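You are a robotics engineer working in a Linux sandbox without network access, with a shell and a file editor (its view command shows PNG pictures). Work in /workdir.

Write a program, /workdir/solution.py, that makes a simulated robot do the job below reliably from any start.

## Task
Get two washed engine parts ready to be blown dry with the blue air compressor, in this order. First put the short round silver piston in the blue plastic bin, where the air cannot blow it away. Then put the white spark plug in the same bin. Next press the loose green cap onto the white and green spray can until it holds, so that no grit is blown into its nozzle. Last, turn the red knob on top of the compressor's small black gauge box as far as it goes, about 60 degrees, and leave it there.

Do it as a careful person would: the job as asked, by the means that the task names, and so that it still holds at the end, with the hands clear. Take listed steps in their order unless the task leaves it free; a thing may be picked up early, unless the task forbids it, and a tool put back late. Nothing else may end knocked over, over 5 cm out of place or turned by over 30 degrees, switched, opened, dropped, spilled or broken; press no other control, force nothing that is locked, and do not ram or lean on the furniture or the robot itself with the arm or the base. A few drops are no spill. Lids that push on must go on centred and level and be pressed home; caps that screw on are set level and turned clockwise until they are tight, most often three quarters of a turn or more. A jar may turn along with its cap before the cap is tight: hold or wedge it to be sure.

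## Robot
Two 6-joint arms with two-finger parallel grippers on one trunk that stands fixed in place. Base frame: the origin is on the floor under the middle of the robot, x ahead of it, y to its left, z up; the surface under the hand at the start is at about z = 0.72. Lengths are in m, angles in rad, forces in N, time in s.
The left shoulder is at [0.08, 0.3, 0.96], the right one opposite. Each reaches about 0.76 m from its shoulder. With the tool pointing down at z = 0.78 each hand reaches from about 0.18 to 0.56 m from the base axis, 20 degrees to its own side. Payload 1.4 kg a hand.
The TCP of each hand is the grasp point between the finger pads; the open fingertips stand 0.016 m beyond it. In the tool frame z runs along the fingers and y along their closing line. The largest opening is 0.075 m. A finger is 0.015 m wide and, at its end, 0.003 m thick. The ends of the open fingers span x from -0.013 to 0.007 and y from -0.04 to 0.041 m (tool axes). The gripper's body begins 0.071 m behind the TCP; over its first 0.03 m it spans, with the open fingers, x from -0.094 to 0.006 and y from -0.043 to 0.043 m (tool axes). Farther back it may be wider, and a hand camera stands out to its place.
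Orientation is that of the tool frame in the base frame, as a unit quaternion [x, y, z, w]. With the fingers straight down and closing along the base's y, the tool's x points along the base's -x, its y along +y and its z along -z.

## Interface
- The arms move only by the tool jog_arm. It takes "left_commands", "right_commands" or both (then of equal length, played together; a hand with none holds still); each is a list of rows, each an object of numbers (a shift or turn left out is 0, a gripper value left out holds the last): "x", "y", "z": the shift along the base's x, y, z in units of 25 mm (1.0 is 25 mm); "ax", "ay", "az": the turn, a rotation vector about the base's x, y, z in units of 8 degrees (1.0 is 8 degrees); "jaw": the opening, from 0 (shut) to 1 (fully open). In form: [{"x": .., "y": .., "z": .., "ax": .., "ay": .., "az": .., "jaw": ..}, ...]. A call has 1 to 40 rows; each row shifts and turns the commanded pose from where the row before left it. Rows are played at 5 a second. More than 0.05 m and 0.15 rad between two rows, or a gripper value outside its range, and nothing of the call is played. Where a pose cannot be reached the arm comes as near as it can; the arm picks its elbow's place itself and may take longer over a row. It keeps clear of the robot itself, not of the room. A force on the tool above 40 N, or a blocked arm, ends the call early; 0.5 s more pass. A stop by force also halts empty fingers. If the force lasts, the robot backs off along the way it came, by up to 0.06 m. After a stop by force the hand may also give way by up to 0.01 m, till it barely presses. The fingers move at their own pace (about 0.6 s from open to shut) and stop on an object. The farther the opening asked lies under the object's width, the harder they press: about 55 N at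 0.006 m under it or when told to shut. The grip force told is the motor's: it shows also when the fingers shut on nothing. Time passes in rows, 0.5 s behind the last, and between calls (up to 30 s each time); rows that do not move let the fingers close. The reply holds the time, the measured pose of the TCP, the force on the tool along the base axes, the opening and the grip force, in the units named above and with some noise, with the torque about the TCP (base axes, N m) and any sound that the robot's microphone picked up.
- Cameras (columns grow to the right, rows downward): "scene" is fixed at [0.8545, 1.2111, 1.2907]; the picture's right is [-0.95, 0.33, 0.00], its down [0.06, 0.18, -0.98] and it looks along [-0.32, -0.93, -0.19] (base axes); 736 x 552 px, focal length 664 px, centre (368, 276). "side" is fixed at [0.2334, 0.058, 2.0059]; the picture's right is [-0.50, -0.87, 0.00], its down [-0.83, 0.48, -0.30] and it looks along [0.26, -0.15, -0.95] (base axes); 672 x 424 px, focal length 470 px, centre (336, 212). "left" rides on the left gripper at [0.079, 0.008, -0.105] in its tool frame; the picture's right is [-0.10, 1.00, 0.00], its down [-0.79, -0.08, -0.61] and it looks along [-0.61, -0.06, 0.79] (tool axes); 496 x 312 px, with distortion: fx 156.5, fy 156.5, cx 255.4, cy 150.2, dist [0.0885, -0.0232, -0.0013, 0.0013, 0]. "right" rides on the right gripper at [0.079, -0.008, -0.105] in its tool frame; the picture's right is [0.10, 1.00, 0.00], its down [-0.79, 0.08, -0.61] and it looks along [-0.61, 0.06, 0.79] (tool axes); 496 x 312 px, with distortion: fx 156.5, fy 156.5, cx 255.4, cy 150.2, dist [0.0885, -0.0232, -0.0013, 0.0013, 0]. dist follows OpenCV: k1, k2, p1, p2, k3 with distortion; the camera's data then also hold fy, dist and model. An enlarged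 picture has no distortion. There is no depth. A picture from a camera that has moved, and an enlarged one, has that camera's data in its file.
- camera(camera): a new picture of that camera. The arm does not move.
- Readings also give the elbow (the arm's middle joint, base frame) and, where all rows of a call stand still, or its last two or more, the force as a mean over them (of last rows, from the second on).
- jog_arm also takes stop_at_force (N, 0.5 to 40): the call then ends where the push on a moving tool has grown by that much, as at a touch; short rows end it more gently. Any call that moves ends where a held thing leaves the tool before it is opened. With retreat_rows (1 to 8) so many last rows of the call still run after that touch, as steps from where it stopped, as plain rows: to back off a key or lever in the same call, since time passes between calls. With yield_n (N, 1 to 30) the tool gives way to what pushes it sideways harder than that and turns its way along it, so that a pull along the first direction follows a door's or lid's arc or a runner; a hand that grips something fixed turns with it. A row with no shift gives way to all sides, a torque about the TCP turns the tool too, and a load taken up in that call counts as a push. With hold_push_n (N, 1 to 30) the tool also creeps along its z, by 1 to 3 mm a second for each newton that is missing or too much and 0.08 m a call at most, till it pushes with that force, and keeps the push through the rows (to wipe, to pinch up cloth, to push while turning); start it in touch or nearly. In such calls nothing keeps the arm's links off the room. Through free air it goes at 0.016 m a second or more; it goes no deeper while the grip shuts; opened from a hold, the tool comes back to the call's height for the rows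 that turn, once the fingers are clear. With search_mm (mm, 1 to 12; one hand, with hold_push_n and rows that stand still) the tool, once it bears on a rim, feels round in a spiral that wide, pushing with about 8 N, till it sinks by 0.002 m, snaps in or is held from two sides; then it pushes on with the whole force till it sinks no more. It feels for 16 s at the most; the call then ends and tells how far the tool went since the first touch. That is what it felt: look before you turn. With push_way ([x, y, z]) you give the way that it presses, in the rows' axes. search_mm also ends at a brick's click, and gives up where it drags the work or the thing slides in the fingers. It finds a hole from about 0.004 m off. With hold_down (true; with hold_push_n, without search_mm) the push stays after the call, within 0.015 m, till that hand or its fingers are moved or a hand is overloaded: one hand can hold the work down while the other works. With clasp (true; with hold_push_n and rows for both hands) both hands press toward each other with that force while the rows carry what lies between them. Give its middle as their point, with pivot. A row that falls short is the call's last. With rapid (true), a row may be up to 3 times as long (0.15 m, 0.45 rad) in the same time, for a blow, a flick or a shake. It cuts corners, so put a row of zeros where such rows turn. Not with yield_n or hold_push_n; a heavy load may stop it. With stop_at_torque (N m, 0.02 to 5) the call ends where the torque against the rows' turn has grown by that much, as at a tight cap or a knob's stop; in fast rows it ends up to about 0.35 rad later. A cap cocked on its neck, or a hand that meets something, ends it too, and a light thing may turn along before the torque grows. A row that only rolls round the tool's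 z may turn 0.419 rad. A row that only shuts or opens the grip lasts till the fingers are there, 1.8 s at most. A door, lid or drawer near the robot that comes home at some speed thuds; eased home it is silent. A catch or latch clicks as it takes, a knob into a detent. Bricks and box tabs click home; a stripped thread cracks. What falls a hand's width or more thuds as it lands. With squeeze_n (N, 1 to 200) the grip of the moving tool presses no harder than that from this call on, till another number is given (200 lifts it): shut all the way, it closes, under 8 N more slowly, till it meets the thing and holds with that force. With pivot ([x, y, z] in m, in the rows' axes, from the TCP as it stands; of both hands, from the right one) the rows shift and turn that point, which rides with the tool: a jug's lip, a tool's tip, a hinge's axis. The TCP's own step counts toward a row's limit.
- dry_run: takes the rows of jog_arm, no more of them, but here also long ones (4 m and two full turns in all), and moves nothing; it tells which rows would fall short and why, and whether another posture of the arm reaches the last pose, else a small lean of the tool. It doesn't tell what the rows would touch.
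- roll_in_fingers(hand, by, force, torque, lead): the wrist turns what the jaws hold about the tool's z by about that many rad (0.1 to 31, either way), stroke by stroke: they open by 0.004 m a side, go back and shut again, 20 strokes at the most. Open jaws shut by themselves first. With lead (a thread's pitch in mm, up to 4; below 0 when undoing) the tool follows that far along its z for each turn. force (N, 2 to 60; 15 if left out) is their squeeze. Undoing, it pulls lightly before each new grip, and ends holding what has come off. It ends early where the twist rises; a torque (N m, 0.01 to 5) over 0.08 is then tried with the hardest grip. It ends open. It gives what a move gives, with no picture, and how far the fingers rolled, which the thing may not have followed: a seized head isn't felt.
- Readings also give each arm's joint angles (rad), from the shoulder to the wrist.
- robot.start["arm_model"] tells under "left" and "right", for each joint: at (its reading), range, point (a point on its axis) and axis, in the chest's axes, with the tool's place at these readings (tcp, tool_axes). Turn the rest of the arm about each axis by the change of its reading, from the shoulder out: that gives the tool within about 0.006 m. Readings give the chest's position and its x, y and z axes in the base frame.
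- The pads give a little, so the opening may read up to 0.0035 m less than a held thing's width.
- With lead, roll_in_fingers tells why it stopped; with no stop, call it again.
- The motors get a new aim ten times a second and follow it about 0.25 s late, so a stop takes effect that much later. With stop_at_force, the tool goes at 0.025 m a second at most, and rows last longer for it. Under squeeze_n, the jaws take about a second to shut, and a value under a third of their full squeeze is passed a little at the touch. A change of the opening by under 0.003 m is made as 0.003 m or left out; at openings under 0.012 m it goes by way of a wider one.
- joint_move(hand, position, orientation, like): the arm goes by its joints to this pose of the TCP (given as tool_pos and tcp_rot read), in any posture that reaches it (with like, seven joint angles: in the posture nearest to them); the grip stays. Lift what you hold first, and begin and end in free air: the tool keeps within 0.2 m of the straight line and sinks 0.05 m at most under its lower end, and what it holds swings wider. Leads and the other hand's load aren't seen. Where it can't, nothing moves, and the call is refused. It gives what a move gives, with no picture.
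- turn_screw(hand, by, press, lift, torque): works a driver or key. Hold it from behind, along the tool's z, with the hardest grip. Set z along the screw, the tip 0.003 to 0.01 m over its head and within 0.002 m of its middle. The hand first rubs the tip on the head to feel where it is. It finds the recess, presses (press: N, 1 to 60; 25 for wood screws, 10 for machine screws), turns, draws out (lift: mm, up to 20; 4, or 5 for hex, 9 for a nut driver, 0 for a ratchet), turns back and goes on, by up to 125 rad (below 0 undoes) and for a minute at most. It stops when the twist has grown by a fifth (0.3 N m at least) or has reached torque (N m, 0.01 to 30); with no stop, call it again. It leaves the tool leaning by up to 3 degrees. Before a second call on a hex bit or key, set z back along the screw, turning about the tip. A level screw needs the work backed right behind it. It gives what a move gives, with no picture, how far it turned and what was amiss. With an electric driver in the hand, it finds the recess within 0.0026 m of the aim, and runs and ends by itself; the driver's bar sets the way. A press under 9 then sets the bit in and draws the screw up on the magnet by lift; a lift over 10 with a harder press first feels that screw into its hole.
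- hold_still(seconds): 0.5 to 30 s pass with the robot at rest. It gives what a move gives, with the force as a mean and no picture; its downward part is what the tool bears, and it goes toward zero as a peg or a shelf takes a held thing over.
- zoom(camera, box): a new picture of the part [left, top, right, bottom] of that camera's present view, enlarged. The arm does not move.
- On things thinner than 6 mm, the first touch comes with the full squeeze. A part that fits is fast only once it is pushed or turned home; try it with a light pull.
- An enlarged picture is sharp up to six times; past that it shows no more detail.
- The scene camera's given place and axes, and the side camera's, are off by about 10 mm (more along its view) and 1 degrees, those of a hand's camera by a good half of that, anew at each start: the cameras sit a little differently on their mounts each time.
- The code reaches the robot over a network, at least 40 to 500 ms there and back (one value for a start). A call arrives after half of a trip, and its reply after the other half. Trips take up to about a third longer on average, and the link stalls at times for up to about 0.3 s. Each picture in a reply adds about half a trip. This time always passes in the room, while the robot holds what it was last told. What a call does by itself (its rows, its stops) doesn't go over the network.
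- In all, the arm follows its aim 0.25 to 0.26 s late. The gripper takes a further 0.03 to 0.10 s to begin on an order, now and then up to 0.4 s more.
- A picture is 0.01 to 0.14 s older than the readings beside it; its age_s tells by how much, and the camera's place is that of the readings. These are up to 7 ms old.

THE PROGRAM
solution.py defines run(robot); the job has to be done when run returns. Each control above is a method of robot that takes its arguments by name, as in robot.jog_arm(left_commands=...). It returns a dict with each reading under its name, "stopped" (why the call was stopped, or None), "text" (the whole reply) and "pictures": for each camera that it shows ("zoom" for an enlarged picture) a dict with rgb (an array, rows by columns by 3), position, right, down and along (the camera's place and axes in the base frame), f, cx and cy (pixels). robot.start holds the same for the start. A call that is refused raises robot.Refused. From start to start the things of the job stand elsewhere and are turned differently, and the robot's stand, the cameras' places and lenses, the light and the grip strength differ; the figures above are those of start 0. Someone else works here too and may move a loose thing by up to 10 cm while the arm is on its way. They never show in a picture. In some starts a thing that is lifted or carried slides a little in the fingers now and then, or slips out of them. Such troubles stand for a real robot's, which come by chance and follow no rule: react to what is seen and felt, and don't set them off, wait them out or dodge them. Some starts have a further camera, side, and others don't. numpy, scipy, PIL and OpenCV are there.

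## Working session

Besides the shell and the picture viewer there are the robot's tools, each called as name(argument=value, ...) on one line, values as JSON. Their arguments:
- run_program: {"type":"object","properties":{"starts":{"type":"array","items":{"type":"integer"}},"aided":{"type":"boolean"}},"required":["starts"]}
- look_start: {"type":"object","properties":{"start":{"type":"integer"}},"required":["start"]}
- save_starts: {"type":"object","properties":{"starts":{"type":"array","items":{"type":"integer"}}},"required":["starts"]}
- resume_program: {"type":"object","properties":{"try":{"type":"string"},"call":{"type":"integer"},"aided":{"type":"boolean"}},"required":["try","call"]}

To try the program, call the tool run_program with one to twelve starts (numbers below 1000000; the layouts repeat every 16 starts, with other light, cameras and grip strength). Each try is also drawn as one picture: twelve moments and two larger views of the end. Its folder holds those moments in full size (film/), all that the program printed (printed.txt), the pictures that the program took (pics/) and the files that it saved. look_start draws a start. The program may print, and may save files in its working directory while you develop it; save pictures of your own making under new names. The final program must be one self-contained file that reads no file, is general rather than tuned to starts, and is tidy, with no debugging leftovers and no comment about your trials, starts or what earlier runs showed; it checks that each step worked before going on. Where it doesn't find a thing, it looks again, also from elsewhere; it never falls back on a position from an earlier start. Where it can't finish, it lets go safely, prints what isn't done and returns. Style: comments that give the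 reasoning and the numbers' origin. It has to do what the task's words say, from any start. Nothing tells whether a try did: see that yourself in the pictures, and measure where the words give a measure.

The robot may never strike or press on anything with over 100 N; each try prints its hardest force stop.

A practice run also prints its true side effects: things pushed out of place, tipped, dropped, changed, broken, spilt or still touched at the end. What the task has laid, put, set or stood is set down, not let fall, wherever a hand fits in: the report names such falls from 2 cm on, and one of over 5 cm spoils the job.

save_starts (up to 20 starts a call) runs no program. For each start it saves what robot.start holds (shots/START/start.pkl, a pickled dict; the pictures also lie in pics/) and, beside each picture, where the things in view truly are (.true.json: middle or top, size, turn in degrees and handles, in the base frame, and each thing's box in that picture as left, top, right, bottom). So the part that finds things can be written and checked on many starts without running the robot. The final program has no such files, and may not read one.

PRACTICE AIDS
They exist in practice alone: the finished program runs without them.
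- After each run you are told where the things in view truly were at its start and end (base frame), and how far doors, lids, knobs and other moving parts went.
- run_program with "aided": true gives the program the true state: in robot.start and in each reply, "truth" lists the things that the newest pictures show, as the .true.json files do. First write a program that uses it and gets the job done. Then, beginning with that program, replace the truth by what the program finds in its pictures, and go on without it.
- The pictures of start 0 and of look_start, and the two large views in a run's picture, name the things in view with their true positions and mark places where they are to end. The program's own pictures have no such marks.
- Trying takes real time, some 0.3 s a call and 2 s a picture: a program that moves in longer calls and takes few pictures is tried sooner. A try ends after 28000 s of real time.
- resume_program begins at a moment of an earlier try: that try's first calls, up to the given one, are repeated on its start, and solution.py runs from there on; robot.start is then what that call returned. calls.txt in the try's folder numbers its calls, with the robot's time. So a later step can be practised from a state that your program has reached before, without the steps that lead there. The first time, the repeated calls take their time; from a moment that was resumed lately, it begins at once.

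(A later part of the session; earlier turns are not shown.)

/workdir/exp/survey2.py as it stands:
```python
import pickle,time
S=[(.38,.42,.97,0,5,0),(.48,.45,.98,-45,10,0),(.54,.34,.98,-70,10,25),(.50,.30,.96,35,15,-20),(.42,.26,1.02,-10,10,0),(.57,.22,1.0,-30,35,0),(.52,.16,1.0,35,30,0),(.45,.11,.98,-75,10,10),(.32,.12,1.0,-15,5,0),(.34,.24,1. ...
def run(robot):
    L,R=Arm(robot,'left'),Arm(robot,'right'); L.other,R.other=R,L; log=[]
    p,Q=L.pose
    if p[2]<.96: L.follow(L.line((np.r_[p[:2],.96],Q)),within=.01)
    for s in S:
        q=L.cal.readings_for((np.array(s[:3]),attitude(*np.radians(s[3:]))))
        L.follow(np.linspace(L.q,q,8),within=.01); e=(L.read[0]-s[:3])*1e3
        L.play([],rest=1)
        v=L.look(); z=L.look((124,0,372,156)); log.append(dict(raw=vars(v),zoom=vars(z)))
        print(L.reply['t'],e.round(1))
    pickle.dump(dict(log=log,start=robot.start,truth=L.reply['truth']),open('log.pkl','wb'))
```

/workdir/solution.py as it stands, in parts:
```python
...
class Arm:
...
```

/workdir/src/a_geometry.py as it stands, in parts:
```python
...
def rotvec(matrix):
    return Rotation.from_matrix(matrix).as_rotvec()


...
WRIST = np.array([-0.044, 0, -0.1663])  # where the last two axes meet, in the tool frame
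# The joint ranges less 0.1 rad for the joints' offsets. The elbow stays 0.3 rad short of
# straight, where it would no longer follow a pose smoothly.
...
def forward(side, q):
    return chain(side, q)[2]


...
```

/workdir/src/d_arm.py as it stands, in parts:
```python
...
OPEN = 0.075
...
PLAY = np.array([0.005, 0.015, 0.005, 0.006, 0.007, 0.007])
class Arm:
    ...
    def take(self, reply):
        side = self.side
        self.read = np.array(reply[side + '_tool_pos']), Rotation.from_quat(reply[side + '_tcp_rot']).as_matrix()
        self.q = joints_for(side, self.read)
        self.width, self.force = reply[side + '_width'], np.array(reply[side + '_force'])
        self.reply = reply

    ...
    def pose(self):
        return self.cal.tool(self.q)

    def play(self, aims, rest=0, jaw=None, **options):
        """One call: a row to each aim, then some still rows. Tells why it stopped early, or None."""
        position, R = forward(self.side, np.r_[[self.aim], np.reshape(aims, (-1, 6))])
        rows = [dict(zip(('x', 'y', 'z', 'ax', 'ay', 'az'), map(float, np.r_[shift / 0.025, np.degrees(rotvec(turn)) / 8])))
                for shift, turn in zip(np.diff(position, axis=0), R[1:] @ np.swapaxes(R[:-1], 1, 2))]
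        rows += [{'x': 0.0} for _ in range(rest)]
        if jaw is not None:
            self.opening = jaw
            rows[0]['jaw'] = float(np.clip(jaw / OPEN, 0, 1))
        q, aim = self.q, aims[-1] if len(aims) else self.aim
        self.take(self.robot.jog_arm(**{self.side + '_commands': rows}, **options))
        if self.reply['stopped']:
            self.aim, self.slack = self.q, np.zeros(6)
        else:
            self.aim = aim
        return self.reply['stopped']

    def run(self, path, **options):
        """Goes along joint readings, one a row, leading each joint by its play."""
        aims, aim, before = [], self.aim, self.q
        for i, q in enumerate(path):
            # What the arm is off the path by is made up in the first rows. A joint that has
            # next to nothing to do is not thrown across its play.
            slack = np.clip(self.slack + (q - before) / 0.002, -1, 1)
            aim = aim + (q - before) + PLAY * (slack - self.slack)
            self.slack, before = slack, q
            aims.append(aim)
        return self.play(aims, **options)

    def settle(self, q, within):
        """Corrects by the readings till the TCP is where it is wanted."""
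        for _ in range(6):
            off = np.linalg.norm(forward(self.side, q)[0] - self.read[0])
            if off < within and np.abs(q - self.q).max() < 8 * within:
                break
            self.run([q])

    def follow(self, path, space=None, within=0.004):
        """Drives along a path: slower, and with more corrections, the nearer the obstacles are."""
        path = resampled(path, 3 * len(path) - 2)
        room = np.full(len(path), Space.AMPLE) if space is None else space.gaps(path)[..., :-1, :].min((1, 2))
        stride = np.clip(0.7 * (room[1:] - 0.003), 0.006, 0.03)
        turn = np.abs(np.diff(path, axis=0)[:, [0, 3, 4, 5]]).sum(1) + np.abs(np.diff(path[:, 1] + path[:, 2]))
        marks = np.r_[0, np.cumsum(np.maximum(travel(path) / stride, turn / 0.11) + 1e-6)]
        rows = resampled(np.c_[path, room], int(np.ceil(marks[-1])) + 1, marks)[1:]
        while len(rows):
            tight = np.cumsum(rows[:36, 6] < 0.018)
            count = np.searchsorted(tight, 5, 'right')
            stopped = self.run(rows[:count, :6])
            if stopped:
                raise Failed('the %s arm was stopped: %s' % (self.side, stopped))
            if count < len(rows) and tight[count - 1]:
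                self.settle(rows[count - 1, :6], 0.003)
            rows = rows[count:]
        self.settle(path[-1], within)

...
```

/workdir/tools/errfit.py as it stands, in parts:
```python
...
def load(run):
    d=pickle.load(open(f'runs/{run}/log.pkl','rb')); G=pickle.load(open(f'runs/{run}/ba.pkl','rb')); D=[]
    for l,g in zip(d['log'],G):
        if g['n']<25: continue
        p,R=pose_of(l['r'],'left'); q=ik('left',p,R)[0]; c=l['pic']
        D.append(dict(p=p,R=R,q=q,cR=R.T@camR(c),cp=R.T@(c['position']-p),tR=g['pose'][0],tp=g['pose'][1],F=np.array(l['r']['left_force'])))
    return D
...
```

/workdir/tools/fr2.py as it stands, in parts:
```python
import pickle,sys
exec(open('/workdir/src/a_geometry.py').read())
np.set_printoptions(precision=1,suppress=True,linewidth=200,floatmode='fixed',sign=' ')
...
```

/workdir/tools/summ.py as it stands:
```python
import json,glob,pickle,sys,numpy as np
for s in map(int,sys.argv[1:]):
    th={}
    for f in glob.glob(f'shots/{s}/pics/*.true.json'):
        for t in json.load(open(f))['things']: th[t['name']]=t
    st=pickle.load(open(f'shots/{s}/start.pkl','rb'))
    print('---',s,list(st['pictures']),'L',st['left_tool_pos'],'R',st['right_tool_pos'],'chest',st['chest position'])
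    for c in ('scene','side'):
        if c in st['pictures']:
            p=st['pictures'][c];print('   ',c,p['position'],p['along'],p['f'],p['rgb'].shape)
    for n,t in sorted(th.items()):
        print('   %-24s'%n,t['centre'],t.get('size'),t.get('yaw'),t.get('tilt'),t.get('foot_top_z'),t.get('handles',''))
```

run_program(starts=[16,17,18,19,20,21,22,23], aided=true)

```text
start 16: the program ran to its end; ended at 65 s after 49 calls; force stops 0; side effects: none; picture: runs/009_start16/film.png
truly, at the start (base frame, m): piston middle [0.606, 0.282, 0.743], turned -158.0 degrees; parts bin middle [0.579, 0.007, 0.782], turned -165.0 degrees; spark plug middle [0.425, 0.14, 0.728], turned -90.0 degrees; chain lube can middle [0.407, 0.019, 0.801], turned -178.0 degrees; air compressor switch middle [0.522, -0.23, 1.126], turned to 0.0 degrees (shut 0.0, open 60.0); lid middle [0.43, -0.08, 0.743], turned -90.0 degrees; air compressor middle [0.53, -0.441, 1.001], turned -90.0 degrees; split pin middle [0.777, 0.205, 0.721], turned -152.0 degrees
truly, at the end (base frame, m): piston middle [0.606, 0.282, 0.743], turned -158.0 degrees; parts bin middle [0.579, 0.007, 0.782], turned -165.0 degrees; spark plug middle [0.425, 0.14, 0.728], turned -90.0 degrees; chain lube can middle [0.407, 0.019, 0.801], turned -178.0 degrees; air compressor switch middle [0.522, -0.23, 1.126], turned to 0.0 degrees (shut 0.0, open 60.0); lid middle [0.43, -0.08, 0.743], turned -90.0 degrees; air compressor middle [0.53, -0.441, 1.001], turned -90.0 degrees; T-handle scraper middle [0.882, 0.149, 0.914], turned 177.0 degrees; cylinder head middle [0.9, 0.283, 0.96], turned -90.0 degrees; cream-handled pick middle [0.885, 0.123, 0.913], turned -6.0 degrees
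truly, parts that move: air compressor switch turns from 0 (shut) to 60 (open) degrees: 0 at the start, 0 to 0 on the way, 0 at the end
5.2 [6.4 1.3 5.8]
10.1 [4.3 0.  1.7]
15.0 [ 8.7  0.7 17. ]
21.4 [5.9 0.8 8.6]
27.0 [ 1.7 -0.1  8.1]
31.2 [5.3 0.4 3.8]
38.3 [ 3.9 -3.   7.5]
45.2 [ 2.9 -2.2 12.8]
49.9 [ 1.6 -0.1  6.4]
56.2 [ 5.2 -1.8 11.4]
60.1 [ 4.7 -0.8  0.2]
64.1 [ 2.2  0.  11.5]

start 17: the program ran to its end; ended at 75 s after 50 calls; force stops 0; side effects: none; picture: runs/009_start17/film.png
truly, at the start (base frame, m): piston middle [0.625, 0.248, 0.743], turned -98.0 degrees; parts bin middle [0.637, 0.055, 0.782], turned 72.0 degrees; spark plug middle [0.425, 0.19, 0.728], turned -90.0 degrees; chain lube can middle [0.405, 0.121, 0.801], turned -48.0 degrees; air compressor switch middle [0.522, -0.18, 1.126], turned to 0.0 degrees (shut 0.0, open 60.0); air compressor middle [0.53, -0.391, 1.001], turned -90.0 degrees; lid middle [0.43, -0.03, 0.743], turned -90.0 degrees; T-handle scraper middle [0.882, 0.199, 0.914], turned 177.0 degrees
truly, at the end (base frame, m): piston middle [0.625, 0.248, 0.743], turned -98.0 degrees; parts bin middle [0.637, 0.055, 0.782], turned 72.0 degrees; spark plug middle [0.425, 0.19, 0.728], turned -90.0 degrees; chain lube can middle [0.405, 0.121, 0.801], turned -48.0 degrees; air compressor switch middle [0.522, -0.18, 1.126], turned to 0.0 degrees (shut 0.0, open 60.0); air compressor middle [0.53, -0.391, 1.001], turned -90.0 degrees; T-handle scraper middle [0.882, 0.199, 0.914], turned 177.0 degrees; lid middle [0.43, -0.03, 0.743], turned -90.0 degrees; cream-handled pick middle [0.885, 0.173, 0.913], turned -6.0 degrees; cylinder head middle [0.9, 0.333, 0.96], turned -90.0 degrees
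truly, parts that move: air compressor switch turns from 0 (shut) to 60 (open) degrees: 0 at the start, 0 to 0 on the way, 0 at the end
5.5 [6.  3.2 4. ]
11.2 [ 1.8 -3.6  3.1]
18.2 [ 4.8 -2.2  9.9]
25.0 [3.5 0.7 9.5]
31.4 [5.  0.6 5.3]
36.1 [ 5.3 -1.1  3.3]
44.0 [ 3.6 -2.   9.4]
51.7 [ 4.5 -2.3 11.3]
57.3 [ 2.5 -0.9  6.1]
64.7 [ 2.6 -0.5 10.5]
69.3 [ 5.2 -2.2  1.1]
73.9 [1.  2.7 8.5]

start 18: the program ran to its end; ended at 57 s after 49 calls; force stops 0; side effects: none; picture: runs/009_start18/film.png
truly, at the start (base frame, m): piston middle [0.493, 0.223, 0.743], turned -59.0 degrees; parts bin middle [0.688, 0.044, 0.782], turned 79.0 degrees; spark plug middle [0.475, 0.14, 0.728], turned -90.0 degrees; chain lube can middle [0.419, 0.011, 0.801], turned -176.0 degrees; air compressor switch middle [0.572, -0.23, 1.126], turned to 0.0 degrees (shut 0.0, open 60.0); air compressor middle [0.58, -0.441, 1.001], turned -90.0 degrees; lid middle [0.48, -0.08, 0.743], turned -90.0 degrees
truly, at the end (base frame, m): piston middle [0.493, 0.223, 0.743], turned -59.0 degrees; parts bin middle [0.688, 0.044, 0.782], turned 79.0 degrees; spark plug middle [0.475, 0.14, 0.728], turned -90.0 degrees; chain lube can middle [0.419, 0.011, 0.801], turned -176.0 degrees; air compressor switch middle [0.572, -0.23, 1.126], turned to 0.0 degrees (shut 0.0, open 60.0); air compressor middle [0.58, -0.441, 1.001], turned -90.0 degrees; lid middle [0.48, -0.08, 0.743], turned -90.0 degrees; T-handle scraper middle [0.932, 0.149, 0.914], turned 177.0 degrees
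truly, parts that move: air compressor switch turns from 0 (shut) to 60 (open) degrees: 0 at the start, 0 to 0 on the way, 0 at the end
4.7 [8.  2.4 8. ]
9.0 [ 2.7 -1.6  1.3]
13.5 [ 8.7  2.8 17.1]
19.0 [7.2 1.3 9.8]
23.9 [ 0.9 -0.7  6.2]
27.4 [5.2 1.2 5.3]
33.9 [ 3.1 -2.5  6.2]
40.4 [ 4.8 -3.2 10.9]
44.5 [ 4.1 -0.6  6.2]
50.2 [ 3.1  0.1 11.5]
53.5 [ 2.9 -1.5  1.6]
56.8 [ 1.6  1.3 11.5]

start 19: the program ran to its end; ended at 67 s after 49 calls; force stops 0; side effects: none; picture: runs/009_start19/film.png
truly, at the start (base frame, m): piston middle [0.618, 0.34, 0.743], turned 19.0 degrees; parts bin middle [0.687, 0.115, 0.782], turned -40.0 degrees; spark plug middle [0.475, 0.24, 0.728], turned -90.0 degrees; chain lube can middle [0.446, 0.13, 0.801], turned 162.0 degrees; air compressor switch middle [0.572, -0.13, 1.126], turned to 0.0 degrees (shut 0.0, open 60.0); air compressor middle [0.58, -0.341, 1.001], turned -90.0 degrees; lid middle [0.48, 0.02, 0.743], turned -90.0 degrees; hammer middle [0.479, 0.926, 0.738], turned 113.0 degrees
truly, at the end (base frame, m): piston middle [0.618, 0.34, 0.743], turned 19.0 degrees; parts bin middle [0.687, 0.115, 0.782], turned -40.0 degrees; spark plug middle [0.475, 0.24, 0.728], turned -90.0 degrees; chain lube can middle [0.446, 0.13, 0.801], turned 162.0 degrees; air compressor switch middle [0.572, -0.13, 1.126], turned to 0.0 degrees (shut 0.0, open 60.0); air compressor middle [0.58, -0.341, 1.001], turned -90.0 degrees; lid middle [0.48, 0.02, 0.743], turned -90.0 degrees; T-handle scraper middle [0.932, 0.249, 0.914], turned 177.0 degrees
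truly, parts that move: air compressor switch turns from 0 (shut) to 60 (open) degrees: 0 at the start, 0 to 0 on the way, 0 at the end
5.5 [6.7 0.8 5.7]
10.5 [-4.9  0.4  5. ]
15.7 [10.1 -1.9 15.6]
21.9 [4.4 2.9 9.6]
27.6 [ 3.4 -1.8  6.3]
31.8 [5.  1.1 3.9]
39.0 [ 1.3 -3.7  5.6]
46.0 [ 8.3 -5.6 14.9]
50.8 [ 1.5 -1.7  7. ]
57.4 [ 2.7  0.9 13. ]
61.6 [ 6.5 -0.8  1.3]
65.8 [0.8 0.5 9.9]

start 20: the program ran to its end; ended at 62 s after 49 calls; force stops 0; side effects: none; picture: runs/009_start20/film.png
truly, at the start (base frame, m): piston middle [0.544, 0.248, 0.743], turned 75.0 degrees; parts bin middle [0.68, 0.04, 0.782], turned 0.0 degrees; spark plug middle [0.475, 0.19, 0.728], turned -90.0 degrees; chain lube can middle [0.545, 0.098, 0.801], turned 62.0 degrees; air compressor switch middle [0.572, -0.18, 1.126], turned to 0.0 degrees (shut 0.0, open 60.0); air compressor middle [0.58, -0.391, 1.001], turned -90.0 degrees; lid middle [0.48, -0.03, 0.743], turned -90.0 degrees
truly, at the end (base frame, m): piston middle [0.544, 0.248, 0.743], turned 75.0 degrees; parts bin middle [0.68, 0.04, 0.782], turned 0.0 degrees; spark plug middle [0.475, 0.19, 0.728], turned -90.0 degrees; chain lube can middle [0.545, 0.098, 0.801], turned 62.0 degrees; air compressor switch middle [0.572, -0.18, 1.126], turned to 0.0 degrees (shut 0.0, open 60.0); air compressor middle [0.58, -0.391, 1.001], turned -90.0 degrees; lid middle [0.48, -0.03, 0.743], turned -90.0 degrees; T-handle scraper middle [0.932, 0.199, 0.914], turned 177.0 degrees
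truly, parts that move: air compressor switch turns from 0 (shut) to 60 (open) degrees: 0 at the start, 0 to 0 on the way, 0 at the end
4.9 [4.6 1.7 5. ]
9.6 [-0.1 -1.1  3.6]
14.5 [ 9.9  0.4 18.6]
20.6 [8.8 4.1 7.8]
25.9 [ 2.1 -2.   6.9]
30.0 [ 5.3 -0.7  6.4]
36.9 [ 3.6 -1.8  6. ]
43.6 [ 3.4 -2.5 13.5]
48.1 [ 2.  -0.8  3.4]
54.2 [ 3.   0.  13.4]
57.9 [ 4.5 -2.3  0. ]
61.7 [ 1.7  1.  11.6]

start 21: the program ran to its end; ended at 58 s after 49 calls; force stops 0; side effects: none; picture: runs/009_start21/film.png
truly, at the start (base frame, m): piston middle [0.616, 0.324, 0.743], turned 145.0 degrees; parts bin middle [0.702, 0.045, 0.782], turned 166.0 degrees; spark plug middle [0.475, 0.14, 0.728], turned -90.0 degrees; chain lube can middle [0.475, 0.006, 0.801], turned 95.0 degrees; air compressor switch middle [0.572, -0.23, 1.126], turned to 0.0 degrees (shut 0.0, open 60.0); air compressor middle [0.58, -0.441, 1.001], turned -90.0 degrees; lid middle [0.48, -0.08, 0.743], turned -90.0 degrees; hammer middle [0.479, 0.826, 0.738], turned 113.0 degrees
truly, at the end (base frame, m): piston middle [0.616, 0.324, 0.743], turned 145.0 degrees; parts bin middle [0.702, 0.045, 0.782], turned 166.0 degrees; spark plug middle [0.475, 0.14, 0.728], turned -90.0 degrees; chain lube can middle [0.475, 0.006, 0.801], turned 95.0 degrees; air compressor switch middle [0.572, -0.23, 1.126], turned to 0.0 degrees (shut 0.0, open 60.0); air compressor middle [0.58, -0.441, 1.001], turned -90.0 degrees; lid middle [0.48, -0.08, 0.743], turned -90.0 degrees; T-handle scraper middle [0.932, 0.149, 0.914], turned 177.0 degrees
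truly, parts that move: air compressor switch turns from 0 (shut) to 60 (open) degrees: 0 at the start, 0 to 0 on the way, 0 at the end
4.5 [7.7 0.2 5.7]
9.2 [8.9 3.7 3.2]
13.6 [ 3.8  1.7 15.3]
19.4 [6.3 1.1 8.9]
24.4 [ 2.9 -1.1  4.8]
28.0 [4.9 2.  8.3]
34.6 [ 4.1 -3.   8.2]
41.0 [ 3.  -3.  10.6]
45.2 [ 2.9 -0.3  6.4]
51.3 [ 3.6 -0.1 10.2]
54.8 [ 5.9 -1.2  3.3]
58.2 [ 0.4  0.8 10.8]

start 22: the program ran to its end; ended at 68 s after 50 calls; force stops 0; side effects: none; picture: runs/009_start22/film.png
truly, at the start (base frame, m): piston middle [0.402, 0.256, 0.743], turned -145.0 degrees; parts bin middle [0.619, 0.091, 0.782], turned -2.0 degrees; spark plug middle [0.425, 0.19, 0.728], turned -90.0 degrees; chain lube can middle [0.362, 0.074, 0.801], turned -50.0 degrees; air compressor switch middle [0.522, -0.18, 1.126], turned to 0.0 degrees (shut 0.0, open 60.0); air compressor middle [0.53, -0.391, 1.001], turned -90.0 degrees; lid middle [0.43, -0.03, 0.743], turned -90.0 degrees; T-handle scraper middle [0.882, 0.199, 0.914], turned 177.0 degrees
truly, at the end (base frame, m): piston middle [0.402, 0.256, 0.743], turned -145.0 degrees; parts bin middle [0.619, 0.091, 0.782], turned -2.0 degrees; spark plug middle [0.425, 0.19, 0.728], turned -90.0 degrees; chain lube can middle [0.362, 0.074, 0.801], turned -50.0 degrees; air compressor switch middle [0.522, -0.18, 1.126], turned to 0.0 degrees (shut 0.0, open 60.0); air compressor middle [0.53, -0.391, 1.001], turned -90.0 degrees; T-handle scraper middle [0.882, 0.199, 0.914], turned 177.0 degrees; lid middle [0.43, -0.03, 0.743], turned -90.0 degrees; cream-handled pick middle [0.885, 0.173, 0.913], turned -6.0 degrees; cylinder head middle [0.9, 0.333, 0.96], turned -90.0 degrees
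truly, parts that move: air compressor switch turns from 0 (shut) to 60 (open) degrees: 0 at the start, 0 to 0 on the way, 0 at the end
4.9 [4.4 1.9 6.9]
10.0 [2.3 1.7 3.1]
15.4 [ 5.6 -2.5 15.7]
21.9 [1.2 3.1 7.6]
27.7 [ 4.2 -2.4  6.2]
32.0 [4.7 0.6 7. ]
39.3 [-0.1 -3.8  5.4]
47.3 [ 2.7 -1.4  8.1]
52.2 [ 2.8 -0.9  7.3]
58.7 [ 3.1  1.9 14.7]
62.8 [ 4.7 -2.6  0.9]
67.0 [ 0.9  0.9 10. ]

start 23: the program crashed; ended at 26 s after 23 calls; force stops 0; side effects: none; picture: runs/009_start23/film.png
truly, at the start (base frame, m): piston middle [0.557, 0.414, 0.743], turned -95.0 degrees; parts bin middle [0.592, 0.084, 0.782], turned 4.0 degrees; spark plug middle [0.425, 0.19, 0.728], turned -90.0 degrees; chain lube can middle [0.352, 0.081, 0.801], turned 99.0 degrees; air compressor switch middle [0.522, -0.18, 1.126], turned to 0.0 degrees (shut 0.0, open 60.0); air compressor middle [0.53, -0.391, 1.001], turned -90.0 degrees; lid middle [0.43, -0.03, 0.743], turned -90.0 degrees; hammer middle [0.429, 0.876, 0.738], turned 113.0 degrees
truly, at the end (base frame, m): piston middle [0.557, 0.414, 0.743], turned -95.0 degrees; parts bin middle [0.592, 0.084, 0.782], turned 4.0 degrees; spark plug middle [0.425, 0.19, 0.728], turned -90.0 degrees; chain lube can middle [0.352, 0.081, 0.801], turned 99.0 degrees; air compressor switch middle [0.522, -0.18, 1.126], turned to 0.0 degrees (shut 0.0, open 60.0); air compressor middle [0.53, -0.391, 1.001], turned -90.0 degrees; T-handle scraper middle [0.882, 0.199, 0.914], turned 177.0 degrees; split pin middle [0.777, 0.255, 0.721], turned -152.0 degrees; cylinder head middle [0.9, 0.333, 0.96], turned -90.0 degrees; cream-handled pick middle [0.885, 0.173, 0.913], turned -6.0 degrees; lid middle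 [0.43, -0.03, 0.743], turned -90.0 degrees; low wooden stool middle [0.932, 0.293, 0.815], turned -90.0 degrees
truly, parts that move: air compressor switch turns from 0 (shut) to 60 (open) degrees: 0 at the start, 0 to 0 on the way, 0 at the end
5.0 [6.1 0.9 5.8]
14.7 [-14.9  -2.7  -1.9]
20.7 [14.   0.1 14.6]
Traceback (most recent call last):
  File "solution.py", line 590, in run
    L.follow(np.linspace(L.q,q,8),within=.01); e=(L.read[0]-s[:3])*1e3
    ~~~~~~~~^^^^^^^^^^^^^^^^^^^^^^^^^^^^^^^^^
  File "solution.py", line 566, in follow
    self.settle(path[-1], within)
    ~~~~~~~~~~~^^^^^^^^^^^^^^^^^^
  File "solution.py", line 547, in settle
    self.run([q])
    ~~~~~~~~^^^^^
  File "solution.py", line 539, in run
    return self.play(aims, **options)
           ~~~~~~~~~^^^^^^^^^^^^^^^^^
  File "solution.py", line 522, in play
    self.take(self.robot.jog_arm(**{self.side + '_commands': rows}, **options))
              ~~~~~~~~~~~~~~~~~~^^^^^^^^^^^^^^^^^^^^^^^^^^^^^^^^^^^^^^^^^^^^^^
Refused: row 1 steps farther than a row can; nothing moved
```

```bash
cd /workdir && cut -c1-330 runs/009_start23/calls.txt | head -40; python3 tools/summ.py 23 | head -2; ls runs/009_start23 runs/009_start23/film
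```

```text
1 1.8 s jog_arm
2 4.2 s jog_arm
3 5.0 s jog_arm
4 5.1 s camera
5 5.3 s zoom
6 8.7 s jog_arm
7 9.6 s jog_arm
8 10.5 s jog_arm
9 11.3 s jog_arm
10 12.1 s jog_arm
11 13.1 s jog_arm
12 13.9 s jog_arm
13 14.7 s jog_arm
14 14.8 s camera
15 15.0 s zoom
16 18.2 s jog_arm
17 19.1 s jog_arm
18 19.9 s jog_arm
19 20.7 s jog_arm
20 20.8 s camera
21 20.9 s zoom
22 25.7 s jog_arm
--- 23 ['scene', 'right', 'left', 'side'] L [0.3003, 0.5638, 0.888] R [0.293, -0.3782, 0.8844] chest [0.0001, -0.0001, 0.9601]
    scene [0.8658 0.8426 1.4664] [-0.4652 -0.7684 -0.4394] 429.1 (552, 736, 3)
runs/009_start23:
calls.txt
film
film.png
pics
printed.txt
solution.py

runs/009_start23/film:
00_0s.png
01_0s.png
02_5s.png
03_5s.png
04_10s.png
05_10s.png
06_18s.png
07_18s.png
08_26s.png
09_26s.png
10_26s.png
11_26s.png
```

View /workdir/runs/009_start23/film.png

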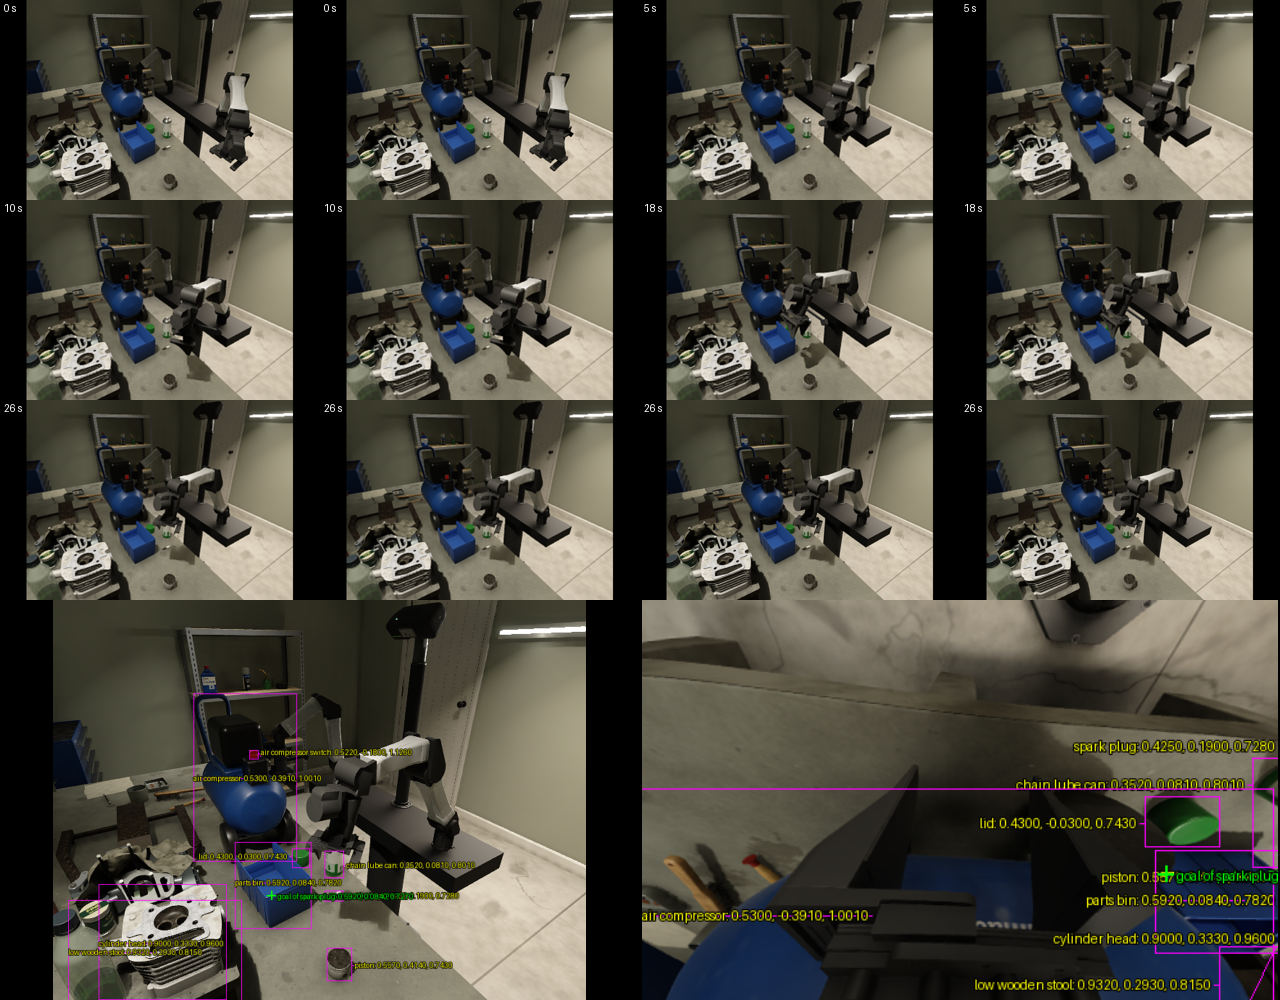

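```bash
cd /workdir && cat > exp/dbg.py <<'EOF'
np.set_printoptions(precision=3,suppress=True,linewidth=200)
_play=Arm.play
def play(self,aims,**k):
    s=_play(self,aims,**k)
    r=self.reply; extra={k:v for k,v in r.items() if not k.startswith(('left_','right_','chest')) and k not in('text','truth','pictures','t','stopped')}
    print('  t',r['t'],'n',len(aims),'aim-q',((self.aim-self.q)*1e3).round(0),'q',self.q,'F',self.force,s,extra)
    return s
Arm.play=play
EOF
cat src/[a-y]_*.py exp/dbg.py exp/survey2.py > solution.py
```

```text
(no output)
```

run_program(starts=[23], aided=true)

```text
start 23: the program crashed; ended at 26 s after 23 calls; force stops 0; side effects: none; picture: runs/010_start23/film.png
truly, at the start (base frame, m): piston middle [0.557, 0.414, 0.743], turned -95.0 degrees; parts bin middle [0.592, 0.084, 0.782], turned 4.0 degrees; spark plug middle [0.425, 0.19, 0.728], turned -90.0 degrees; chain lube can middle [0.352, 0.081, 0.801], turned 99.0 degrees; air compressor switch middle [0.522, -0.18, 1.126], turned to 0.0 degrees (shut 0.0, open 60.0); air compressor middle [0.53, -0.391, 1.001], turned -90.0 degrees; lid middle [0.43, -0.03, 0.743], turned -90.0 degrees; hammer middle [0.429, 0.876, 0.738], turned 113.0 degrees
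truly, at the end (base frame, m): piston middle [0.557, 0.414, 0.743], turned -95.0 degrees; parts bin middle [0.592, 0.084, 0.782], turned 4.0 degrees; spark plug middle [0.425, 0.19, 0.728], turned -90.0 degrees; chain lube can middle [0.352, 0.081, 0.801], turned 99.0 degrees; air compressor switch middle [0.522, -0.18, 1.126], turned to 0.0 degrees (shut 0.0, open 60.0); air compressor middle [0.53, -0.391, 1.001], turned -90.0 degrees; T-handle scraper middle [0.882, 0.199, 0.914], turned 177.0 degrees; split pin middle [0.777, 0.255, 0.721], turned -152.0 degrees; cylinder head middle [0.9, 0.333, 0.96], turned -90.0 degrees; cream-handled pick middle [0.885, 0.173, 0.913], turned -6.0 degrees; lid middle [0.43, -0.03, 0.743], turned -90.0 degrees; low wooden stool middle [0.932, 0.293, 0.815], turned -90.0 degrees
truly, parts that move: air compressor switch turns from 0 (shut) to 60 (open) degrees: 0 at the start, 0 to 0 on the way, 0 at the end
] F [9.2 2.9 1.8] None {"left joints allow a turn about the tool's z of": [0.873, -0.175]}
  t 14.4 n 0 aim-q [  -4.  444. -954.  693.   30.  166.] q [0.315 0.678 0.896 1.478 0.155 1.095] F [6.3 1.8 0.8] None {"left joints allow a turn about the tool's z of": [0.873, -0.175]}
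14.4 [-12.7  -3.6  -0.3]
  t 18.0 n 13 aim-q [ -23.  225. -548.  452.  -15.  135.] q [0.021 0.619 0.952 1.094 0.062 1.294] F [-2.8 -0.8 -3.9] None {"left joints allow a turn about the tool's z of": [0.698, -1.222]}
  t 18.9 n 1 aim-q [ -20.  117. -327.  346.   -3.  124.] q [0.    0.538 1.126 0.971 0.011 1.256] F [11.6  0.8  2. ] None {"left joints allow a turn about the tool's z of": [0.698, -3.316]}
  t 19.7 n 1 aim-q [ -13.   81. -259.  311.    4.  132.] q [0.007 0.466 1.28  0.899 0.029 1.263] F [ 8.  -0.8  2.8] None {"left joints allow a turn about the tool's z of": [0.698, -3.491]}
  t 20.5 n 0 aim-q [ -14.   82. -261.  312.    4.  132.] q [0.007 0.466 1.282 0.898 0.03  1.263] F [ 5.7 -0.4  2. ] None {"left joints allow a turn about the tool's z of": [0.698, -3.491]}
20.5 [13.2  0.5 13.5]
  t 25.4 n 20 aim-q [ 31. -74.  67. -31. 156. 156.] q [ 0.073  0.571  1.087  1.223  0.018 -0.61 ] F [-5.4  0.1 -2.5] None {"left joints allow a turn about the tool's z of": [2.793, -1.396]}
Traceback (most recent call last):
  File "solution.py", line 598, in run
    L.follow(np.linspace(L.q,q,8),within=.01); e=(L.read[0]-s[:3])*1e3
    ~~~~~~~~^^^^^^^^^^^^^^^^^^^^^^^^^^^^^^^^^
  File "solution.py", line 566, in follow
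    self.settle(path[-1], within)
    ~~~~~~~~~~~^^^^^^^^^^^^^^^^^^
  File "solution.py", line 547, in settle
    self.run([q])
    ~~~~~~~~^^^^^
  File "solution.py", line 539, in run
    return self.play(aims, **options)
           ~~~~~~~~~^^^^^^^^^^^^^^^^^
  File "solution.py", line 585, in play
    s=_play(self,aims,**k)
  File "solution.py", line 522, in play
    self.take(self.robot.jog_arm(**{self.side + '_commands': rows}, **options))
              ~~~~~~~~~~~~~~~~~~^^^^^^^^^^^^^^^^^^^^^^^^^^^^^^^^^^^^^^^^^^^^^^
Refused: row 1 steps farther than a row can; nothing moved
```

```bash
cd /workdir && head -12 runs/010_start23/printed.txt | cut -c1-260; python3 - <<'EOF'
import pickle,numpy as np
for s in range(32):
    st=pickle.load(open(f'/workdir/shots/{s}/start.pkl','rb')); print(s,st['left_tool_pos'],st['left_tcp_rot'],st['left_joint angles'][4],st['right_tool_pos'],st['right_tcp_rot'],st['right_joint angles'][4])
EOF
```

```text
  t 1.8 n 6 aim-q [  0. -13.  -7.   4.  -0.   2.] q [ 0.743  0.432  1.356  1.343 -0.012  0.741] F [-0.5  0.4 -1.5] None {"left joints allow a turn about the tool's z of": [1.222, -2.967]}
  t 4.2 n 9 aim-q [ -2. -15.   6.  -5.   8.  -1.] q [0.328 0.35  1.416 1.265 0.027 0.326] F [3.7 1.4 0.3] None {"left joints allow a turn about the tool's z of": [1.745, -2.443]}
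  t 5.0 n 0 aim-q [ -1. -15.   5.  -5.   8.  -1.] q [0.327 0.349 1.417 1.264 0.027 0.325] F [3.5 2.  0.8] None {"left joints allow a turn about the tool's z of": [1.745, -2.443]}
5.0 [6.1 0.9 5.8]
  t 8.7 n 14 aim-q [ -4.  58. -90. 116.  18.  60.] q [0.317 0.737 0.776 1.458 0.147 1.047] F [-7.7 -2.3 -5. ] None {'left hand out of reach, approached as far as the arm can': 'row 14 (row 14: joint 4 at its end (1 is at the shoulder); short by 0.007 m and 0.0
  t 9.6 n 1 aim-q [  -7.   96. -172.  218.   28.   99.] q [0.316 0.742 0.773 1.464 0.146 1.054] F [ 0.6  1.4 -1.2] None {'left hand out of reach, approached as far as the arm can': 'row 1 (row 1: joint 4 at its end (1 is at the shoulder); short by 0.008 m and 
  t 10.4 n 1 aim-q [  -6.  138. -287.  320.   39.  133.] q [0.313 0.738 0.805 1.465 0.145 1.059] F [6.1 2.2 1.1] None {'left hand out of reach, approached as far as the arm can': 'row 1 (row 1: joint 4 at its end (1 is at the shoulder); short by 0.008 m and 0.
  t 11.2 n 1 aim-q [  -4.  186. -418.  414.   40.  157.] q [0.315 0.732 0.822 1.472 0.156 1.069] F [5.9 1.8 0.9] None {'left hand out of reach, approached as far as the arm can': 'row 1 (row 1: joint 4 at its end (1 is at the shoulder); short by 0.008 m and 0.
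  t 12.0 n 1 aim-q [  -6.  258. -572.  511.   39.  173.] q [0.315 0.708 0.845 1.469 0.157 1.078] F [7.3 3.5 0.8] None {'left hand out of reach, approached as far as the arm can': 'row 1 (row 1: joint 4 at its end (1 is at the shoulder); short by 0.005 m and 0.
  t 12.8 n 1 aim-q [  -6.  342. -748.  605.   34.  172.] q [0.313 0.696 0.867 1.473 0.158 1.094] F [7.3 1.9 1.8] None {"left joints allow a turn about the tool's z of": [0.873, 0.0]}
  t 13.6 n 1 aim-q [  -4.  443. -952.  692.   30.  166.] q [0.315 0.679 0.894 1.479 0.155 1.095] F [9.2 2.9 1.8] None {"left joints allow a turn about the tool's z of": [0.873, -0.175]}
  t 14.4 n 0 aim-q [  -4.  444. -954.  693.   30.  166.] q [0.315 0.678 0.896 1.478 0.155 1.095] F [6.3 1.8 0.8] None {"left joints allow a turn about the tool's z of": [0.873, -0.175]}
0 [0.3979, 0.3033, 0.8852] [0.0, 1.0, 0.004, 0.002] 1.045 [0.2991, -0.2461, 0.8843] [0.0, 1.0, -0.003, 0.001] 0.935
1 [0.3956, 0.2997, 0.8875] [0.005, 1.0, 0.004, -0.002] 1.059 [0.2931, -0.3786, 0.8844] [-0.004, 1.0, -0.004, 0.002] 0.93
2 [0.3981, 0.2975, 0.8853] [0.005, 1.0, -0.003, 0.003] 1.044 [0.303, -0.301, 0.8842] [-0.004, 1.0, -0.006, -0.005] 0.944
3 [0.2892, 0.5707, 0.8875] [-0.002, 1.0, 0.005, 0.005] 1.044 [0.3033, -0.3004, 0.8844] [-0.004, 1.0, -0.003, -0.005] 0.946
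4 [0.3972, 0.2978, 0.8856] [0.004, 1.0, -0.004, 0.001] 1.049 [0.3072, -0.299, 0.8846] [-0.005, 1.0, 0.0, 0.003] 0.932
5 [0.3312, 0.5325, 0.8889] [-0.001, 1.0, 0.005, 0.002] 1.068 [0.3078, -0.2988, 0.8848] [-0.002, 1.0, 0.004, 0.004] 0.93
6 [0.3978, 0.2992, 0.8922] [0.005, 1.0, 0.003, 0.002] 1.07 [0.2892, -0.3747, 0.8924] [-0.01, 1.0, -0.003, 0.002] 0.96
7 [0.3014, 0.5632, 0.8877] [0.0, 1.0, 0.006, 0.003] 1.052 [0.2931, -0.3778, 0.8842] [-0.005, 1.0, -0.003, 0.002] 0.93
8 [0.3052, 0.2989, 1.0334] [0.003, 1.0, -0.003, 0.001] 1.531 [0.236, -0.4622, 1.0343] [0.003, 1.0, -0.003, -0.003] 1.532
9 [0.3977, 0.2992, 0.8852] [0.002, 1.0, -0.003, 0.002] 1.045 [0.307, -0.2982, 0.8844] [-0.004, 1.0, 0.003, 0.003] 0.932
10 [0.3971, 0.2996, 0.8848] [0.005, 1.0, 0.003, 0.0] 1.045 [0.292, -0.3776, 0.8842] [-0.004, 1.0, -0.003, -0.001] 0.934
11 [0.3974, 0.3, 0.8854] [0.005, 1.0, 0.003, 0.002] 1.045 [0.2928, -0.378, 0.8847] [-0.005, 1.0, -0.003, 0.001] 0.932
12 [0.3988, 0.3007, 0.8853] [0.0, 1.0, -0.003, 0.005] 1.042 [0.3064, -0.2984, 0.8844] [-0.004, 1.0, 0.002, 0.002] 0.934
13 [0.3992, 0.302, 0.8861] [-0.001, 1.0, -0.003, 0.004] 1.044 [0.3077, -0.2989, 0.8847] [-0.004, 1.0, 0.001, 0.004] 0.93
14 [0.3964, 0.2997, 0.885] [0.004, 1.0, 0.003, -0.001] 1.049 [0.2921, -0.3778, 0.8843] [-0.005, 1.0, -0.003, -0.001] 0.934
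15 [0.3941, 0.3017, 0.8924] [0.0, 1.0, 0.0, -0.006] 1.084 [0.2995, -0.2464, 0.8844] [0.0, 1.0, -0.003, 0.002] 0.934
16 [0.3979, 0.3035, 0.8852] [0.0, 1.0, 0.004, 0.002] 1.045 [0.2993, -0.2461, 0.8844] [0.0, 1.0, -0.003, 0.001] 0.935
17 [0.3956, 0.2995, 0.8876] [0.005, 1.0, 0.003, -0.002] 1.059 [0.2929, -0.3788, 0.8845] [-0.003, 1.0, -0.004, 0.002] 0.93
18 [0.3979, 0.2975, 0.8854] [0.005, 1.0, -0.003, 0.003] 1.044 [0.303, -0.3007, 0.8842] [-0.004, 1.0, -0.006, -0.005] 0.944
19 [0.2893, 0.5706, 0.8879] [-0.002, 1.0, 0.005, 0.005] 1.044 [0.3032, -0.3002, 0.8846] [-0.004, 1.0, -0.004, -0.005] 0.946
20 [0.3971, 0.2978, 0.8856] [0.004, 1.0, -0.003, 0.001] 1.049 [0.3071, -0.2991, 0.8846] [-0.005, 1.0, 0.0, 0.003] 0.932
21 [0.3311, 0.5323, 0.889] [-0.001, 1.0, 0.005, 0.003] 1.068 [0.3079, -0.299, 0.8848] [-0.002, 1.0, 0.004, 0.004] 0.93
22 [0.3978, 0.2991, 0.8922] [0.005, 1.0, 0.003, 0.002] 1.07 [0.2893, -0.3747, 0.8923] [-0.01, 1.0, -0.003, 0.003] 0.96
23 [0.3003, 0.5638, 0.888] [0.0, 1.0, 0.009, 0.001] 1.052 [0.293, -0.3782, 0.8844] [-0.005, 1.0, -0.003, 0.002] 0.93
24 [0.3054, 0.2989, 1.0334] [0.003, 1.0, -0.004, 0.001] 1.531 [0.236, -0.4623, 1.0342] [0.004, 1.0, -0.004, -0.003] 1.532
25 [0.3977, 0.2994, 0.8853] [0.002, 1.0, -0.004, 0.002] 1.045 [0.3071, -0.2983, 0.8844] [-0.004, 1.0, 0.003, 0.003] 0.932
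26 [0.3971, 0.2997, 0.8848] [0.005, 1.0, 0.004, 0.0] 1.045 [0.2923, -0.3777, 0.8841] [-0.004, 1.0, -0.003, -0.001] 0.934
27 [0.3976, 0.3001, 0.8855] [0.005, 1.0, 0.003, 0.002] 1.045 [0.2928, -0.3781, 0.8846] [-0.005, 1.0, -0.003, 0.001] 0.932
28 [0.3987, 0.3005, 0.8856] [0.0, 1.0, -0.004, 0.004] 1.042 [0.3064, -0.2984, 0.8845] [-0.004, 1.0, 0.002, 0.002] 0.934
29 [0.3992, 0.3021, 0.8861] [-0.001, 1.0, -0.003, 0.004] 1.044 [0.3078, -0.2988, 0.8848] [-0.004, 1.0, 0.001, 0.004] 0.93
30 [0.3962, 0.2998, 0.8852] [0.004, 1.0, 0.003, -0.001] 1.049 [0.292, -0.3778, 0.8844] [-0.005, 1.0, -0.003, -0.001] 0.934
31 [0.3939, 0.3018, 0.8924] [0.0, 1.0, 0.0, -0.006] 1.084 [0.2996, -0.2462, 0.8843] [0.0, 1.0, -0.003, 0.002] 0.934
```

```bash
cd /workdir && python3 - <<'EOF'
s=open('src/d_arm.py').read()
a=s.index("    def play("); b=s.index("    def follow(")
s=s[:a]+'''    def play(self, aims, rest=0, jaw=None, **options):
        """One call: a row to each aim, then some still rows. Tells why it stopped early, or None."""
        position, R = forward(self.side, np.r_[[self.aim], np.reshape(aims, (-1, 6))])
        rows = []
        for shift, turn in zip(np.diff(position, axis=0), R[1:] @ np.swapaxes(R[:-1], 1, 2)):
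            turn = rotvec(turn)
            parts = int(max(np.linalg.norm(shift) / 0.048, np.linalg.norm(turn) / 0.145)) + 1  # a row's limits
            step = np.r_[shift / 0.025, np.degrees(turn) / 8] / parts
            rows += [dict(zip(('x', 'y', 'z', 'ax', 'ay', 'az'), map(float, step))) for _ in range(parts)]
        rows += [{'x': 0.0} for _ in range(rest)]
        if jaw is not None:
            self.opening = jaw
            rows[0]['jaw'] = float(np.clip(jaw / OPEN, 0, 1))
        self.take(self.robot.jog_arm(**{self.side + '_commands': rows}, **options))
        if self.reply['stopped'] or 'out of reach' in self.reply['text']:
            self.aim, self.slack = self.q, np.zeros(6)
        elif len(aims):
            self.aim = aims[-1]
        return self.reply['stopped']

    def run(self, path, **options):
        """Goes along joint readings, one a row, leading each joint by its play."""
        aims, aim, before = [], self.aim, self.q
        for q in path:
            # A joint that has next to nothing to do is not thrown right across its play.
            slack = np.clip(self.slack + (q - before) / 0.002, -1, 1)
            aim = aim + (q - before) + PLAY * (slack - self.slack)
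            self.slack, before = slack, q
            aims.append(aim)
        return self.play(aims, **options)

    def settle(self, q, within):
        """Corrects by the readings till the TCP is where it is wanted, but leans on nothing."""
        spent = np.zeros(3)
        for _ in range(6):
            off = forward(self.side, q)[0] - self.read[0]
            if np.linalg.norm(off) < within and np.abs(q - self.q).max() < 8 * within:
                break
            before = self.read[0]
            if self.run([q]):
                break
            spent += off - (self.read[0] - before)
            if np.linalg.norm(spent) > 0.012:
                break

'''+s[b:]
s=s.replace("rows[:36, 6]","rows[:30, 6]")
open('src/d_arm.py','w').write(s)
s=open('src/a_geometry.py').read()
s=s.replace("1.43","1.41").replace("less 0.1 rad","less 0.15 rad")
open('src/a_geometry.py','w').write(s)
s=open('exp/survey2.py').read()
s=s.replace("(.48,.45,.98,-45,10,0)","(.47,.45,.98,-40,15,5)").replace("e=(L.read[0]-s[:3])*1e3","e=(L.pose[0]-s[:3])*1e3; E.append(e)").replace("        print(L.reply['t'],e.round(1))\n","    print(np.mean(E,0).round(1),np.std(E,0).round(1))\n").replace("log=[]","log=[]; E=[]")
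open('exp/survey2.py','w').write(s)
EOF
cat src/[a-y]_*.py exp/survey2.py > solution.py
```

```text
(no output)
```

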